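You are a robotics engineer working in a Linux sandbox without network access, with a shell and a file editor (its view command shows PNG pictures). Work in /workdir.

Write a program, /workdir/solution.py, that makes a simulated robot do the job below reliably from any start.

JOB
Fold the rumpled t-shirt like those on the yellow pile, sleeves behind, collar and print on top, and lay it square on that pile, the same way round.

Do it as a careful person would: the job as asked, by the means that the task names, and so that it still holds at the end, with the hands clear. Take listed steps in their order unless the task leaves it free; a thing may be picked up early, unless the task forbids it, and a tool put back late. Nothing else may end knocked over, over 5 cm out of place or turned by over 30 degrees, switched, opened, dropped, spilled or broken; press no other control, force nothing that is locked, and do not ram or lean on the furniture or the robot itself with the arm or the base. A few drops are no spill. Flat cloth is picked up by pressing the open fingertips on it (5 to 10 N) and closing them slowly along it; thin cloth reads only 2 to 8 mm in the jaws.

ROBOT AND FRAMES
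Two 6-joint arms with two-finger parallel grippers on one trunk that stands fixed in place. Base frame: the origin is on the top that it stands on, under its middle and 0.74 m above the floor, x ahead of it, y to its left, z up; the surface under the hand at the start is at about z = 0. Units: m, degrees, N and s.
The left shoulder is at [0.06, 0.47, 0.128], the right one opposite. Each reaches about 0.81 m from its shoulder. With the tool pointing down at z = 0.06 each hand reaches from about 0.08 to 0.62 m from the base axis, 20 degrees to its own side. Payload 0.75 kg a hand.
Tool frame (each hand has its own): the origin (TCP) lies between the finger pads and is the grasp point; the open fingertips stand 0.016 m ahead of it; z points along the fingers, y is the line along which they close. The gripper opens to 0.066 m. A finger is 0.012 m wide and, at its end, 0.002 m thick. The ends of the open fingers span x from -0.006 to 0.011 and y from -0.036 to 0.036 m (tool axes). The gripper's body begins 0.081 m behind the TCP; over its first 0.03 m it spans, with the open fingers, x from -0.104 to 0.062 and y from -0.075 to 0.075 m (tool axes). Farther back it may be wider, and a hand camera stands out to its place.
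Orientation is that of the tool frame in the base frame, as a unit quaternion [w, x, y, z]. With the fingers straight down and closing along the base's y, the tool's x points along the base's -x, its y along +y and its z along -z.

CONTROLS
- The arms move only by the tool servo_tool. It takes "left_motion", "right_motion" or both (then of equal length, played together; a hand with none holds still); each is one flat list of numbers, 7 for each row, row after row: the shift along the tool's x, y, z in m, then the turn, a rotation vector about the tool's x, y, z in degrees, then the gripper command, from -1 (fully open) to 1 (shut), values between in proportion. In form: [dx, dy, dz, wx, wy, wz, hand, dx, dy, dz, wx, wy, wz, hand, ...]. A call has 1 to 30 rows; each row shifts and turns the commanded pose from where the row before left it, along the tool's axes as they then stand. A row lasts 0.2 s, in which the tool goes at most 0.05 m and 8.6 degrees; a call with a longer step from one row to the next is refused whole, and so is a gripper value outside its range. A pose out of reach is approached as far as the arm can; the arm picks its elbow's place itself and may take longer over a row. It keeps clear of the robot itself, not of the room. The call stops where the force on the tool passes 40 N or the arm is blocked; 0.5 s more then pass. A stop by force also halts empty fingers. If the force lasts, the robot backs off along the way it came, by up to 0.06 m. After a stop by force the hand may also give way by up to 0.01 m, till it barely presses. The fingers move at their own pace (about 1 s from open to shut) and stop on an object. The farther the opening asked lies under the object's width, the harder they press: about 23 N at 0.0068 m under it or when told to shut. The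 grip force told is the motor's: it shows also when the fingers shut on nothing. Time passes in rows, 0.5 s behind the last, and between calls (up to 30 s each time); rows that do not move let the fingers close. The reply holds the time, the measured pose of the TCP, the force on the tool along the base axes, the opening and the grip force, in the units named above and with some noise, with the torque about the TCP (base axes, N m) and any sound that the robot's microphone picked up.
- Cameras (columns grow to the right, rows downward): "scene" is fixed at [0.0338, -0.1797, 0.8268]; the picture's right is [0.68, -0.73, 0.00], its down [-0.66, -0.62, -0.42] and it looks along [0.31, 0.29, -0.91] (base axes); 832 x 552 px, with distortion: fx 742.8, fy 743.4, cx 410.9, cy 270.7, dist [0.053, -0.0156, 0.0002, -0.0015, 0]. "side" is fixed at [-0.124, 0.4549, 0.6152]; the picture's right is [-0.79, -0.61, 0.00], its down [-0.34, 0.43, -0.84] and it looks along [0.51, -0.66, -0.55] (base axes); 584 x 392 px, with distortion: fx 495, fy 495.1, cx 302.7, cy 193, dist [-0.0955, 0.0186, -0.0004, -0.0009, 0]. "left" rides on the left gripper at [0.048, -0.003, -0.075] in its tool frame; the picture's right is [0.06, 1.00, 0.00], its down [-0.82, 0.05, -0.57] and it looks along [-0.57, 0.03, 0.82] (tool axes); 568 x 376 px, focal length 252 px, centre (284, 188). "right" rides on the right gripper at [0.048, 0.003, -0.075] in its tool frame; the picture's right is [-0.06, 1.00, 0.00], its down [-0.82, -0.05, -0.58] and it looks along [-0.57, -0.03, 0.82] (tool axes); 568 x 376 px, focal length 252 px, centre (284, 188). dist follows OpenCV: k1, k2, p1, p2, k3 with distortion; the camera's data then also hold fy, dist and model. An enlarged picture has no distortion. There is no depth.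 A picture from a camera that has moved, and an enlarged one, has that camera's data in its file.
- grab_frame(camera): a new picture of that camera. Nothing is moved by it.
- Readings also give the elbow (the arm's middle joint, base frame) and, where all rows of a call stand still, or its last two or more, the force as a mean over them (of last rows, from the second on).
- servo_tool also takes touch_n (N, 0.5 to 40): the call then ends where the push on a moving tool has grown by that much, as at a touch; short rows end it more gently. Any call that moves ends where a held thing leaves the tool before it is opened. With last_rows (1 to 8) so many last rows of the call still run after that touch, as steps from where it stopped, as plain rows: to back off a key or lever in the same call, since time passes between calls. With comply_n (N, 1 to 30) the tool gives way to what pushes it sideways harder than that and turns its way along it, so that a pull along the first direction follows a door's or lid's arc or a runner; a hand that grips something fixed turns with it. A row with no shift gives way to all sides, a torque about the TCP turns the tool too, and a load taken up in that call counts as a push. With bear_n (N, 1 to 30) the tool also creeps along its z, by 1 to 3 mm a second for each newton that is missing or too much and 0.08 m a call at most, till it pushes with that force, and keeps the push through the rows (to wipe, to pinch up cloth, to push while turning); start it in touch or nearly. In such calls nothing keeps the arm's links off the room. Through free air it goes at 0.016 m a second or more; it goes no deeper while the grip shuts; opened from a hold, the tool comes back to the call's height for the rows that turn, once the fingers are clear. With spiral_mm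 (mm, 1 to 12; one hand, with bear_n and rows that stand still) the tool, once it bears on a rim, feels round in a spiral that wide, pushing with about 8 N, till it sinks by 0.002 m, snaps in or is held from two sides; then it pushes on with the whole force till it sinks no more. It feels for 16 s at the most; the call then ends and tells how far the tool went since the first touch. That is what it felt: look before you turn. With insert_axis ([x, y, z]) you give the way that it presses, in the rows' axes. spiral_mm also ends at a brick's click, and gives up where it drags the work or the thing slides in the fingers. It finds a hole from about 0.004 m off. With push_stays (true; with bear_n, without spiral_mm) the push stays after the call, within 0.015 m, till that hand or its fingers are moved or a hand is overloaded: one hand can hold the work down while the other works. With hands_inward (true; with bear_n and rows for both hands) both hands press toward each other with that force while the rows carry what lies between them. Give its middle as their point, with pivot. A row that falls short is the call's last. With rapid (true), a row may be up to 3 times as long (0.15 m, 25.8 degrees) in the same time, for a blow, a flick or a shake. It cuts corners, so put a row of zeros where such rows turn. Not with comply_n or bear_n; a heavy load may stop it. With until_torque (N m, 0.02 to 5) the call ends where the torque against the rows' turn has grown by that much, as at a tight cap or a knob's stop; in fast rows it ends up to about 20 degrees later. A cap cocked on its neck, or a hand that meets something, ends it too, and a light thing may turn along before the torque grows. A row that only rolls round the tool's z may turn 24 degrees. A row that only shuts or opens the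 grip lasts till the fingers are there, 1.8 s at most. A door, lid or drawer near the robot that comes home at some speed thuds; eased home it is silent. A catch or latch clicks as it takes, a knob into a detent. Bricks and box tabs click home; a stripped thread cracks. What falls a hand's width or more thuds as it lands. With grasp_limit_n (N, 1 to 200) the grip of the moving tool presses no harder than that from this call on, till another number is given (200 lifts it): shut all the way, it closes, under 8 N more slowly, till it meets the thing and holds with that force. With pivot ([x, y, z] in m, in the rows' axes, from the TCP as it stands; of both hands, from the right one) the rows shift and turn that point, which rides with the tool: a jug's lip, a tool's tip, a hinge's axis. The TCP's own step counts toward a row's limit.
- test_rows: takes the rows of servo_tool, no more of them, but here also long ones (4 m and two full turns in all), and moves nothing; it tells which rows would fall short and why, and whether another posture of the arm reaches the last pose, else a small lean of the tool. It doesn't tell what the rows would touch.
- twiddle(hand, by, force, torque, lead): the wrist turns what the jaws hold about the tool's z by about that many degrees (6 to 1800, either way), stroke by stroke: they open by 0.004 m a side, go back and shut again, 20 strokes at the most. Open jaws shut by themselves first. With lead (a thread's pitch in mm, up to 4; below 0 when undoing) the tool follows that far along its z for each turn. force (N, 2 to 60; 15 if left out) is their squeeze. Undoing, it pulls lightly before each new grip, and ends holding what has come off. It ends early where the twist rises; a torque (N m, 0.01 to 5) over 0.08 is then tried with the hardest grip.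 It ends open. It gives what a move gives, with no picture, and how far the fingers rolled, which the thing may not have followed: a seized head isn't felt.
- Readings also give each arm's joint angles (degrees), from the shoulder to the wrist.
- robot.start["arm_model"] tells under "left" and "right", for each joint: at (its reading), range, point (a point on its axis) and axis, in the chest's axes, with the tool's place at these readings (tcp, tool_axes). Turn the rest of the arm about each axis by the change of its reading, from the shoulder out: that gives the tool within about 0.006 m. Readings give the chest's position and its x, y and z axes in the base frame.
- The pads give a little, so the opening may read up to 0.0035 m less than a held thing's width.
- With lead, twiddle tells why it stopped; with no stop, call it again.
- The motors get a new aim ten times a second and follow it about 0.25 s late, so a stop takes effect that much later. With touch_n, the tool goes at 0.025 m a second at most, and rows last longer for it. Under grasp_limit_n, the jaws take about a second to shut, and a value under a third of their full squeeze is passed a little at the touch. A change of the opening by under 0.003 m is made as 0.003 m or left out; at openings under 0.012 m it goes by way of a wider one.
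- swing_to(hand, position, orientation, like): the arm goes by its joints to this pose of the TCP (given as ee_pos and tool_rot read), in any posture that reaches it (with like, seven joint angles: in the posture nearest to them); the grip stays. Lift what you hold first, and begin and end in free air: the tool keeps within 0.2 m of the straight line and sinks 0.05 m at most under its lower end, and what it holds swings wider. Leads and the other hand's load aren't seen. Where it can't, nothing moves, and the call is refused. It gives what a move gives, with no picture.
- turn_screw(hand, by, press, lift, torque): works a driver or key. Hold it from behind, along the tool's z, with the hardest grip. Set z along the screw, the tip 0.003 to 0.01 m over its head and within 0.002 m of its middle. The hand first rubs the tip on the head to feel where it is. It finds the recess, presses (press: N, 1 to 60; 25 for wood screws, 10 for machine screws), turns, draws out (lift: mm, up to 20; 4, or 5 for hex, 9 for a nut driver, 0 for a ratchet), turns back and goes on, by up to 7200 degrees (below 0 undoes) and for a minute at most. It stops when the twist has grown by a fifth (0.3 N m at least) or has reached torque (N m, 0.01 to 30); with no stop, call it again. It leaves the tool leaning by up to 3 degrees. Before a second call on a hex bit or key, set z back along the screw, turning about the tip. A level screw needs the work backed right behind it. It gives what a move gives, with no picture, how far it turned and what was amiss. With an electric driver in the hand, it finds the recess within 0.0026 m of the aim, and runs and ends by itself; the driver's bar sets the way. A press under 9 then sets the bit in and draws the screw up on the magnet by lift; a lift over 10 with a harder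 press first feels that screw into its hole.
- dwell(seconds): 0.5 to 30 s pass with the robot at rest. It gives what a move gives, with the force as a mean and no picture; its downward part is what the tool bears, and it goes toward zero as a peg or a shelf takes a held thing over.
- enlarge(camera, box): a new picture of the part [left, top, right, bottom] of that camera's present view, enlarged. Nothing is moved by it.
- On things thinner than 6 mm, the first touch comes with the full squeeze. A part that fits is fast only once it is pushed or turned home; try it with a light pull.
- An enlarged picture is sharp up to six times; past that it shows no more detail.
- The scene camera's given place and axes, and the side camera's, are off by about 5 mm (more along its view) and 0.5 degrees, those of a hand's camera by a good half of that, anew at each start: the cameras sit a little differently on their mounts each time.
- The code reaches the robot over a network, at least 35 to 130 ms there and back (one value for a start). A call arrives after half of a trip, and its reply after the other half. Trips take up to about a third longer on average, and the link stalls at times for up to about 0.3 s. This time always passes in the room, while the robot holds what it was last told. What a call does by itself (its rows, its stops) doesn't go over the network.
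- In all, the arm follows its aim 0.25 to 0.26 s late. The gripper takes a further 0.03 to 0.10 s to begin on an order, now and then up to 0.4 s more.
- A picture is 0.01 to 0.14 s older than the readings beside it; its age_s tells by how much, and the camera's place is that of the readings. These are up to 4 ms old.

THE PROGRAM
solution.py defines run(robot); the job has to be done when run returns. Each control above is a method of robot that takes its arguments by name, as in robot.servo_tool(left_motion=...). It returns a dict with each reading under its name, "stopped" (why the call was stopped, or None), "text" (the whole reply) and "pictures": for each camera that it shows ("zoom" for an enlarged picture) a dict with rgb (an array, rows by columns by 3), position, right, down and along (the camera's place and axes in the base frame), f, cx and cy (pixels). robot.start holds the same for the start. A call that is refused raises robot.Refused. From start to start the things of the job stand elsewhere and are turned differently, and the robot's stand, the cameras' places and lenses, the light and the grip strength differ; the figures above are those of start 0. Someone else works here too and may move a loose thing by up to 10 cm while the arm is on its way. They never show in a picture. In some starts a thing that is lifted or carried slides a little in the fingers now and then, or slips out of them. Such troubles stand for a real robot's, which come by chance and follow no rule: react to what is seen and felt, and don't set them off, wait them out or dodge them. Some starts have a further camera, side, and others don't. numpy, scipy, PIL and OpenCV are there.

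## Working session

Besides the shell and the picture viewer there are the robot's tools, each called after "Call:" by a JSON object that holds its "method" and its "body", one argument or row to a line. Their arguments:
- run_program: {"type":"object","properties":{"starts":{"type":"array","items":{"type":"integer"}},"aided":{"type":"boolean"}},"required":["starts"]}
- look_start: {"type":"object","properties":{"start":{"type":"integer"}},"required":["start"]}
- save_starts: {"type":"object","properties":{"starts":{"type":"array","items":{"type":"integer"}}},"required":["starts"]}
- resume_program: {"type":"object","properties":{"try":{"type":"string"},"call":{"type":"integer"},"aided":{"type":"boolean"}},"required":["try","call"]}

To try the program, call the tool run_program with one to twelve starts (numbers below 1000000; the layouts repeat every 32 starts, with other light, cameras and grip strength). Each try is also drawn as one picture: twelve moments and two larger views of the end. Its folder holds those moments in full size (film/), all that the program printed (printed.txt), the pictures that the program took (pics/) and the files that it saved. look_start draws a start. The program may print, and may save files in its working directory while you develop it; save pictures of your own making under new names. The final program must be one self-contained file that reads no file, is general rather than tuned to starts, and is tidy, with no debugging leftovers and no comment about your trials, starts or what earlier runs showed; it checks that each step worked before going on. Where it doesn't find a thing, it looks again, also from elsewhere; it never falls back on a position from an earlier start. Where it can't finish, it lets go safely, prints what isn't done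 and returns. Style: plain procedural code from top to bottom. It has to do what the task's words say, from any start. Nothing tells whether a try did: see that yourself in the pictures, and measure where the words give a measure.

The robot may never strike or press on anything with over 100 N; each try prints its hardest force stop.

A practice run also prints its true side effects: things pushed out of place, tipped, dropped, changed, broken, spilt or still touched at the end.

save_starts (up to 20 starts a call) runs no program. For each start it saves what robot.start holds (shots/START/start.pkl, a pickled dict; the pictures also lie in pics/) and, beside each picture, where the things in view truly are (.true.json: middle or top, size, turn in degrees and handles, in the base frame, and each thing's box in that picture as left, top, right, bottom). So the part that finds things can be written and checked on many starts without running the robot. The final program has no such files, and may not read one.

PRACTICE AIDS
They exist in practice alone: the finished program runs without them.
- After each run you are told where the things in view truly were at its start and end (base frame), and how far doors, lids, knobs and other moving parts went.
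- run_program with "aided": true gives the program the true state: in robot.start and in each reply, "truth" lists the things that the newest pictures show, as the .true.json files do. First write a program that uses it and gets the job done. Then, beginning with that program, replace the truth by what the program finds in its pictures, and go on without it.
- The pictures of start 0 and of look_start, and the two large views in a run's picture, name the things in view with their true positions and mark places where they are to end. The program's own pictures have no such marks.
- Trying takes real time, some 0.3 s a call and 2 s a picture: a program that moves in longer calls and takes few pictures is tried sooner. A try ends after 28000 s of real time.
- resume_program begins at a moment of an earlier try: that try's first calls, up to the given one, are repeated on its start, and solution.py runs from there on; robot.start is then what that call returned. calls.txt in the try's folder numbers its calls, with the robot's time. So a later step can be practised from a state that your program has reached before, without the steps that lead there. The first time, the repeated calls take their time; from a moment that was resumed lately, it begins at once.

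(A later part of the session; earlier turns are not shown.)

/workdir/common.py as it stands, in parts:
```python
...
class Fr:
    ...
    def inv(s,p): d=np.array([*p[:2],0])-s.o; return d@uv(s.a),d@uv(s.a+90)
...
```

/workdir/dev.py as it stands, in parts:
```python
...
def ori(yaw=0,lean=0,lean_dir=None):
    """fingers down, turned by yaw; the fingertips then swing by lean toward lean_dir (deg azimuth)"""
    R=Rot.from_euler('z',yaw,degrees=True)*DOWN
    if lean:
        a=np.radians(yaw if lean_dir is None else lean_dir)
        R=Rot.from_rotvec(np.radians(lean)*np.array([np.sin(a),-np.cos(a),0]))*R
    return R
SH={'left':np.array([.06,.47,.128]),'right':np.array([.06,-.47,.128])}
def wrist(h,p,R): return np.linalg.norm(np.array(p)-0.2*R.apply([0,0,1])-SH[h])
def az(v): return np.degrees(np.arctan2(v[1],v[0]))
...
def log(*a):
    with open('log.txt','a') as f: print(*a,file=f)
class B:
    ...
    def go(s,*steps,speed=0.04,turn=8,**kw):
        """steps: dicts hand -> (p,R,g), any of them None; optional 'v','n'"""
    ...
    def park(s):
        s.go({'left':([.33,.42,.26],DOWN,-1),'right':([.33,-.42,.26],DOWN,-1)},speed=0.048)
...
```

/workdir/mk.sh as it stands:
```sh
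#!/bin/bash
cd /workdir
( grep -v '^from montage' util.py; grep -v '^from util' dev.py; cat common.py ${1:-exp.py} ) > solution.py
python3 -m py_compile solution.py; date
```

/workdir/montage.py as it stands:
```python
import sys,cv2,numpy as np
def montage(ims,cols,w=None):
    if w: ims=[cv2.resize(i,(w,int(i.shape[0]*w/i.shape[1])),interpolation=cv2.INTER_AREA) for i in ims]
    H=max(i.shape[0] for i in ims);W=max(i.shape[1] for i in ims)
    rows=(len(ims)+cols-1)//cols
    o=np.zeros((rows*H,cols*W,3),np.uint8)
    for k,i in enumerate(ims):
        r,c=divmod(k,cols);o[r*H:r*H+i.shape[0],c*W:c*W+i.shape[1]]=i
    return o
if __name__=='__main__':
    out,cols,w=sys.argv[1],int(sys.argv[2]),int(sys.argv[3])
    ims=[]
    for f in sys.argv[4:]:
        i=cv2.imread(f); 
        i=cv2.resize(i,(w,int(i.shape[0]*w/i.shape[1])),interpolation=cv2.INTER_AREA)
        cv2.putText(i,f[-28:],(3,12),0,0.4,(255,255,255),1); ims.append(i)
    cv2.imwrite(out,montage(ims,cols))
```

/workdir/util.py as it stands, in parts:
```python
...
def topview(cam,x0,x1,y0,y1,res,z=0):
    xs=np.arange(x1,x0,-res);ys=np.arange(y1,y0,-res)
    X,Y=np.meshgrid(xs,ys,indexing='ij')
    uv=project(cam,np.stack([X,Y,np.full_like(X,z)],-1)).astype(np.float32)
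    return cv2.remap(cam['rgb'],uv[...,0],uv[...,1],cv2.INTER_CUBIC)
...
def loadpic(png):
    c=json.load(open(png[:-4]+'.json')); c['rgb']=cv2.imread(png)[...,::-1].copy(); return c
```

View /workdir/v/a.png

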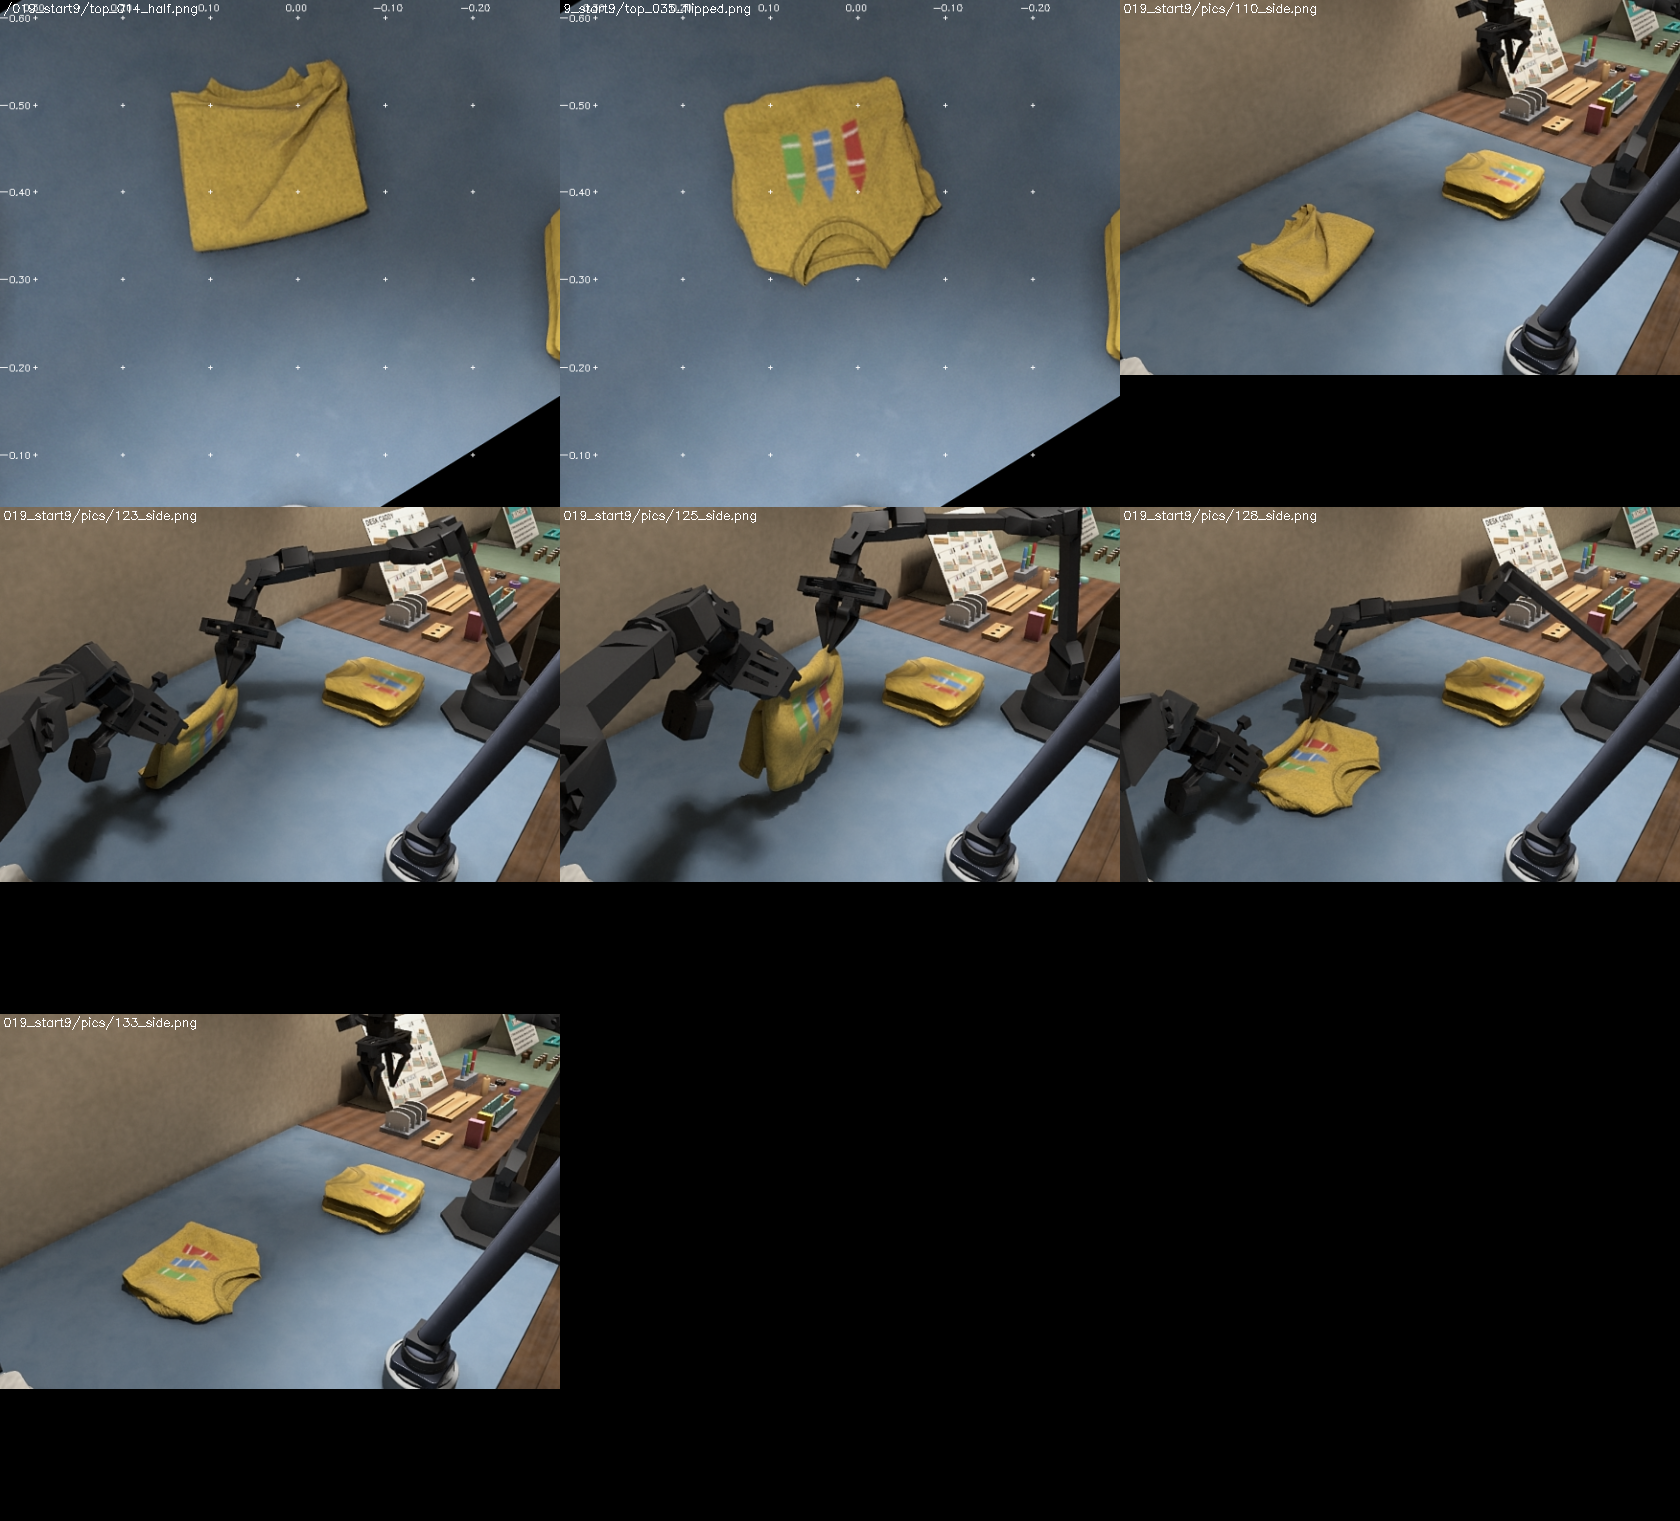

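```bash
cd /workdir; python3 - <<'E'
import json,glob,collections
D=collections.defaultdict(list)
for k in range(32):
    best=None
    for f in glob.glob(f'shots/{k}/**/*.true.json',recursive=True):
        j=json.load(open(f)); L=j if isinstance(j,list) else [v for v in j.values() if isinstance(v,list)][0]
        for t in L:
            if t['name']=='folded white t-shirt' and t['centre'][2]>.065: w=t['centre']
            if t['name']=='folded yellow t-shirt' and t['centre'][2]>.045: best=tuple(t['centre'][:2])
    D[best].append(k)
for k,v in D.items(): print(k,v)
E
cat > exp.py <<'E'
def run(robot):
    b=B(robot); b.park()
    def t(h,p,R,tag):
        q,Q=b.p[h],b.R[h];rows=[]
        for pp in (np.array([p[0]+.1*(h=='right'),p[1]+.15*(h=='left'),.2]),np.array(p)):
            rows+=list(Q.inv().apply(pp-q))+list(np.degrees((Q.inv()*R).as_rotvec()))+[.9];q,Q=pp,R
        r=robot.test_rows(**{h+'_motion':[float(v) for v in rows]})
        log(tag,np.round(p,3),round(wrist(h,p,R),3),r['text'][:230].replace('\n',' | '))
    for yaw in (90,-90):
        for x in (.155,.2):
            for l,d in ((0,0),(20,180),(35,180),(30,90),(30,135),(20,0)):
                t('right',[x,-.445,.085],ori(yaw,l,d),f'R yaw{yaw} lean{l}@{d}')
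    b.go({'right':([.4,-.5,.25],)})
    for p in ([.21,-.28,.085],[.16,-.28,.085],[.33,-.275,.13],[.38,-.26,.14],[.43,-.23,.22]):
        for l in (55,65,80,90):
            t('left',p,ori(-90,l,az(np.array(p)-SH['left'])),f'L lean{l}')
E
./mk.sh
```

```text
(0.303, -0.365) [0, 6, 9, 10, 12, 21]
(0.303, -0.315) [1, 3, 4, 5, 8, 11, 13, 14, 15, 16, 17, 18, 20, 23, 25, 26, 28, 30, 31]
(0.303, -0.265) [2]
(0.253, -0.315) [7, 19, 24]
(0.253, -0.265) [22, 27, 29]
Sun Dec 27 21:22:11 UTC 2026
```

Call:
{"method": "run_program", "body": {
  "starts": [9],
  "aided": true
}}

```text
start 9: the program ran to its end; ended at 9 s after 46 calls; force stops 0; side effects: none; picture: runs/020_start9/film.png
truly, at the start (base frame, m): yellow t-shirt middle [0.292, 0.055, 0.023], its own corners (two of the hem, then the upper outer ends) [[0.383, 0.062, 0.002], [0.322, 0.13, 0.015], [0.25, 0.151, 0.011], [0.312, -0.05, 0.001]], the middle of its top edge [0.191, 0.104, 0.015], 24% lying open; folded yellow t-shirt middle [0.303, -0.365, 0.051], turned -90.0 degrees; folded yellow t-shirt middle [0.303, -0.371, 0.03], turned -89.0 degrees; folded white t-shirt middle [0.323, 0.457, 0.071], turned -91.0 degrees; folded yellow t-shirt middle [0.308, -0.366, 0.01], turned -91.0 degrees; folded white t-shirt middle [0.324, 0.454, 0.05], turned -90.0 degrees; folded white t-shirt middle [0.322, 0.449, 0.03], turned -89.0 degrees; folded white t-shirt middle [0.328, 0.455, 0.01], turned -91.0 degrees
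truly, at the end (base frame, m): yellow t-shirt middle [0.292, 0.055, 0.023], its own corners (two of the hem, then the upper outer ends) [[0.383, 0.062, 0.002], [0.322, 0.13, 0.015], [0.25, 0.151, 0.011], [0.312, -0.05, 0.001]], the middle of its top edge [0.191, 0.104, 0.015], 24% lying open; folded white t-shirt middle [0.323, 0.457, 0.071], turned -91.0 degrees; folded white t-shirt middle [0.324, 0.454, 0.05], turned -90.0 degrees; folded white t-shirt middle [0.322, 0.449, 0.03], turned -89.0 degrees; folded white t-shirt middle [0.328, 0.455, 0.01], turned -91.0 degrees; folded yellow t-shirt middle [0.303, -0.365, 0.051], turned -90.0 degrees; folded yellow t-shirt middle [0.303, -0.371, 0.03], turned -89.0 degrees; folded yellow t-shirt middle [0.308, -0.366, 0.01], turned -91.0 degrees; caddy cross wall middle [0.455, -0.763, 0.037], turned 0.0 degrees; caddy cross wall middle [0.455, -0.801, 0.037], turned 0.0 degrees; marker plate middle [0.335, -0.79, 0.008], turned -90.0 degrees; cross wall holder middle [0.455, -0.82, 0.008], turned -90.0 degrees; pink memo block middle [0.245, -0.83, 0.039], turned -90.0 degrees
```

```bash
cd /workdir; cat $(ls -d runs/* | tail -1)/log.txt
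```

```text
R yaw90 lean0@0 [ 0.155 -0.445  0.085] 0.185 right hand would fall short: row 2 (row 2: the arm would meet the robot's body; short by 0.023 m and 0.0 degrees; no clear posture reaches the last pose from here)
R yaw90 lean20@180 [ 0.155 -0.445  0.085] 0.22 right hand would fall short: row 2 (row 2: the arm would meet the robot's body; short by 0.012 m and 0.0 degrees; no clear posture reaches the last pose from here)
R yaw90 lean35@180 [ 0.155 -0.445  0.085] 0.243 right hand would fall short: row 2 (row 2: the arm would meet the robot's body; short by 0.011 m and 0.0 degrees; no clear posture reaches the last pose from here)
R yaw90 lean30@90 [ 0.155 -0.445  0.085] 0.178 right hand would fall short: row 2 (row 2: the arm would meet the robot's body; short by 0.026 m and 0.0 degrees; no clear posture reaches the last pose from here)
R yaw90 lean30@135 [ 0.155 -0.445  0.085] 0.216 right hand would fall short: row 2 (row 2: the arm would meet the robot's body; short by 0.016 m and 0.0 degrees; no clear posture reaches the last pose from here)
R yaw90 lean20@0 [ 0.155 -0.445  0.085] 0.149 right hand would fall short: row 2 (row 2: the arm would meet the robot's body; short by 0.037 m and 0.0 degrees; no clear posture reaches the last pose from here)
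R yaw90 lean0@0 [ 0.2   -0.445  0.085] 0.212 right hand would fall short: row 2 (row 2: the arm would meet the robot's body; short by 0.008 m and 0.0 degrees; no clear posture reaches the last pose from here; it does with the tool turned by [0.0, 30.0, 1.0] degrees about the
R yaw90 lean20@180 [ 0.2   -0.445  0.085] 0.255 right hand would fall short: row 2 (row 2: the arm would meet the robot's body; short by 0.004 m and 0.0 degrees; no clear posture reaches the last pose from here; it does with the tool turned by [-10.0, 11.0, 4.0] degrees about t
R yaw90 lean35@180 [ 0.2   -0.445  0.085] 0.283 every row is in reach
R yaw90 lean30@90 [ 0.2   -0.445  0.085] 0.205 right hand would fall short: row 2 (row 2: the arm would meet the robot's body; short by 0.011 m and 0.0 degrees; no clear posture reaches the last pose from here)
R yaw90 lean30@135 [ 0.2   -0.445  0.085] 0.252 right hand would fall short: row 2 (row 2: the arm would meet the robot's body; short by 0.005 m and 0.0 degrees; no clear posture reaches the last pose from here; it does with the tool turned by [-9.0, 9.0, 8.0] degrees about the
R yaw90 lean20@0 [ 0.2   -0.445  0.085] 0.164 right hand would fall short: row 2 (row 2: the arm would meet the robot's body; short by 0.013 m and 0.0 degrees; no clear posture reaches the last pose from here)
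R yaw-90 lean0@0 [ 0.155 -0.445  0.085] 0.185 right hand would fall short: row 2 (row 2: the arm would meet the robot's body; short by 0.023 m and 0.0 degrees; no clear posture reaches the last pose from here)
R yaw-90 lean20@180 [ 0.155 -0.445  0.085] 0.22 right hand would fall short: row 2 (row 2: the arm would meet the robot's body; short by 0.012 m and 0.0 degrees; no clear posture reaches the last pose from here)
R yaw-90 lean35@180 [ 0.155 -0.445  0.085] 0.243 right hand would fall short: row 2 (row 2: the arm would meet the robot's body; short by 0.011 m and 0.0 degrees; no clear posture reaches the last pose from here)
R yaw-90 lean30@90 [ 0.155 -0.445  0.085] 0.178 right hand would fall short: row 2 (row 2: the arm would meet the robot's body; short by 0.023 m and 0.0 degrees; no clear posture reaches the last pose from here)
R yaw-90 lean30@135 [ 0.155 -0.445  0.085] 0.216 right hand would fall short: row 2 (row 2: the arm would meet the robot's body; short by 0.012 m and 0.0 degrees; no clear posture reaches the last pose from here)
R yaw-90 lean20@0 [ 0.155 -0.445  0.085] 0.149 right hand would fall short: row 2 (row 2: the arm would meet the robot's body; short by 0.035 m and 0.0 degrees; no clear posture reaches the last pose from here)
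R yaw-90 lean0@0 [ 0.2   -0.445  0.085] 0.212 right hand would fall short: row 2 (row 2: the arm would meet the robot's body; short by 0.008 m and 0.0 degrees; no clear posture reaches the last pose from here; it does with the tool turned by [0.0, 30.0, 1.0] degrees about the
R yaw-90 lean20@180 [ 0.2   -0.445  0.085] 0.255 right hand would fall short: row 2 (row 2: the arm would meet the robot's body; short by 0.004 m and 0.0 degrees; no clear posture reaches the last pose from here; it does with the tool turned by [0.0, 15.0, 0.0] degrees about the
R yaw-90 lean35@180 [ 0.2   -0.445  0.085] 0.283 every row is in reach
R yaw-90 lean30@90 [ 0.2   -0.445  0.085] 0.205 right hand would fall short: row 2 (row 2: the arm would meet the robot's body; short by 0.008 m and 0.0 degrees; no clear posture reaches the last pose from here; it does with the tool turned by [0.0, 26.0, 15.0] degrees about th
R yaw-90 lean30@135 [ 0.2   -0.445  0.085] 0.252 every row is in reach
R yaw-90 lean20@0 [ 0.2   -0.445  0.085] 0.164 right hand would fall short: row 2 (row 2: the arm would meet the robot's body; short by 0.013 m and 0.0 degrees; no clear posture reaches the last pose from here)
L lean55 [ 0.21  -0.28   0.085] 0.605 every row is in reach
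L lean65 [ 0.21  -0.28   0.085] 0.585 every row is in reach
L lean80 [ 0.21  -0.28   0.085] 0.568 left hand would fall short: row 1, 2 (row 1: joint 4 at its end (1 is at the shoulder); short by 0.039 m and 9.0 degrees; another posture of the arm reaches the last pose)
L lean90 [ 0.21  -0.28   0.085] 0.566 left hand would fall short: row 1, 2 (row 1: joint 4 at its end (1 is at the shoulder); short by 0.047 m and 11.0 degrees; another posture of the arm reaches the last pose)
L lean55 [ 0.16  -0.28   0.085] 0.597 every row is in reach
L lean65 [ 0.16  -0.28   0.085] 0.577 every row is in reach
L lean80 [ 0.16  -0.28   0.085] 0.56 left hand would fall short: row 1, 2 (row 1: joint 4 at its end (1 is at the shoulder); short by 0.03 m and 6.0 degrees; another posture of the arm reaches the last pose)
L lean90 [ 0.16  -0.28   0.085] 0.558 left hand would fall short: row 1, 2 (row 1: joint 4 at its end (1 is at the shoulder); short by 0.039 m and 9.0 degrees; another posture of the arm reaches the last pose)
L lean55 [ 0.33  -0.275  0.13 ] 0.639 left hand would fall short: row 2 (row 2: the arm is stretched; short by 0.046 m and 0.0 degrees; no clear posture reaches the last pose from here)
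L lean65 [ 0.33  -0.275  0.13 ] 0.617 left hand would fall short: row 2 (row 2: the arm is stretched; short by 0.015 m and 0.0 degrees; no clear posture reaches the last pose from here)
L lean80 [ 0.33  -0.275  0.13 ] 0.597 left hand would fall short: row 1, 2 (row 1: joint 4 at its end (1 is at the shoulder); short by 0.058 m and 12.0 degrees; another posture of the arm reaches the last pose)
L lean90 [ 0.33  -0.275  0.13 ] 0.592 left hand would fall short: row 1, 2 (row 1: joint 4 at its end (1 is at the shoulder); short by 0.058 m and 14.0 degrees; another posture of the arm reaches the last pose)
L lean55 [ 0.38 -0.26  0.14] 0.646 left hand would fall short: row 2 (row 2: the arm is stretched; short by 0.054 m and 0.0 degrees; no clear posture reaches the last pose from here)
L lean65 [ 0.38 -0.26  0.14] 0.623 left hand would fall short: row 2 (row 2: the arm is stretched; short by 0.022 m and 0.0 degrees; no clear posture reaches the last pose from here)
L lean80 [ 0.38 -0.26  0.14] 0.602 left hand would fall short: row 1, 2 (row 1: the arm can't take that pose from this posture; short by 0.1 m and 21.0 degrees; another posture of the arm reaches the last pose)
L lean90 [ 0.38 -0.26  0.14] 0.597 left hand would fall short: row 1, 2 (row 1: joint 4 at its end (1 is at the shoulder); short by 0.066 m and 16.0 degrees; another posture of the arm reaches the last pose)
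L lean55 [ 0.43 -0.23  0.22] 0.661 left hand would fall short: row 2 (row 2: the arm is stretched; short by 0.065 m and 0.0 degrees; no clear posture reaches the last pose from here)
L lean65 [ 0.43 -0.23  0.22] 0.636 left hand would fall short: row 2 (row 2: the arm is stretched; short by 0.034 m and 0.0 degrees; no clear posture reaches the last pose from here)
L lean80 [ 0.43 -0.23  0.22] 0.608 left hand would fall short: row 1, 2 (row 1: the arm can't take that pose from this posture; short by 0.105 m and 23.0 degrees; no clear posture reaches the last pose from here)
L lean90 [ 0.43 -0.23  0.22] 0.599 left hand would fall short: row 1, 2 (row 1: joint 4 at its end (1 is at the shoulder); short by 0.073 m and 18.0 degrees; another posture of the arm reaches the last pose)
```

```bash
cd /workdir; cat > t1.py <<'E'
from util import *
import sys
def yellow(rgb):
    f=rgb.astype(np.float32);R,G,B=f[...,0],f[...,1],f[...,2]
    return (G-B>0.22*G)&(R>G*.95)&(G>.66*R)&(G>35)
ims=[]
for sc,hp in (('013_start9/pics/040_scene','013_start9/pics/043_left'),('013_start9/pics/069_scene','013_start9/pics/072_right'),('013_start9/pics/088_scene','017_start9/pics/101_left'),('013_start9/pics/088_scene','017_start9/pics/102_right'),('012_start9/pics/012_scene','012_start9/pics/014_left'),('012_start9/pics/012_scene','012_start9/pics/015_right')):
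    try: s=loadpic('runs/'+sc+'.png')
    except Exception as e: print(sorted(glob.glob('runs/'+sc.split('/')[0]+'/pics/*scene.png')));continue
    h=loadpic('runs/'+hp+'.png')
    c=np.array(h['position'])+np.array(h['along'])*.1
    bx=(c[0]-.16,c[0]+.16,c[1]-.16,c[1]+.16,.0007)
    a=topview(s,*bx,.005);b=topview(h,*bx,.005)
    cs,_=cv2.findContours(yellow(a).astype(np.uint8),cv2.RETR_EXTERNAL,cv2.CHAIN_APPROX_NONE)
    b=np.ascontiguousarray(b);cv2.drawContours(b,cs,-1,(255,0,255),1);ims.append(b[...,::-1])
cv2.imwrite('v/a.png',montage(ims,3))
E
python3 t1.py; ls runs/013_start9/pics | grep scene.png
```

```text
['runs/013_start9/pics/030_scene.png', 'runs/013_start9/pics/040_scene.png', 'runs/013_start9/pics/058_scene.png', 'runs/013_start9/pics/069_scene.png', 'runs/013_start9/pics/087_scene.png']
['runs/013_start9/pics/030_scene.png', 'runs/013_start9/pics/040_scene.png', 'runs/013_start9/pics/058_scene.png', 'runs/013_start9/pics/069_scene.png', 'runs/013_start9/pics/087_scene.png']
030_scene.png
040_scene.png
058_scene.png
069_scene.png
087_scene.png
```

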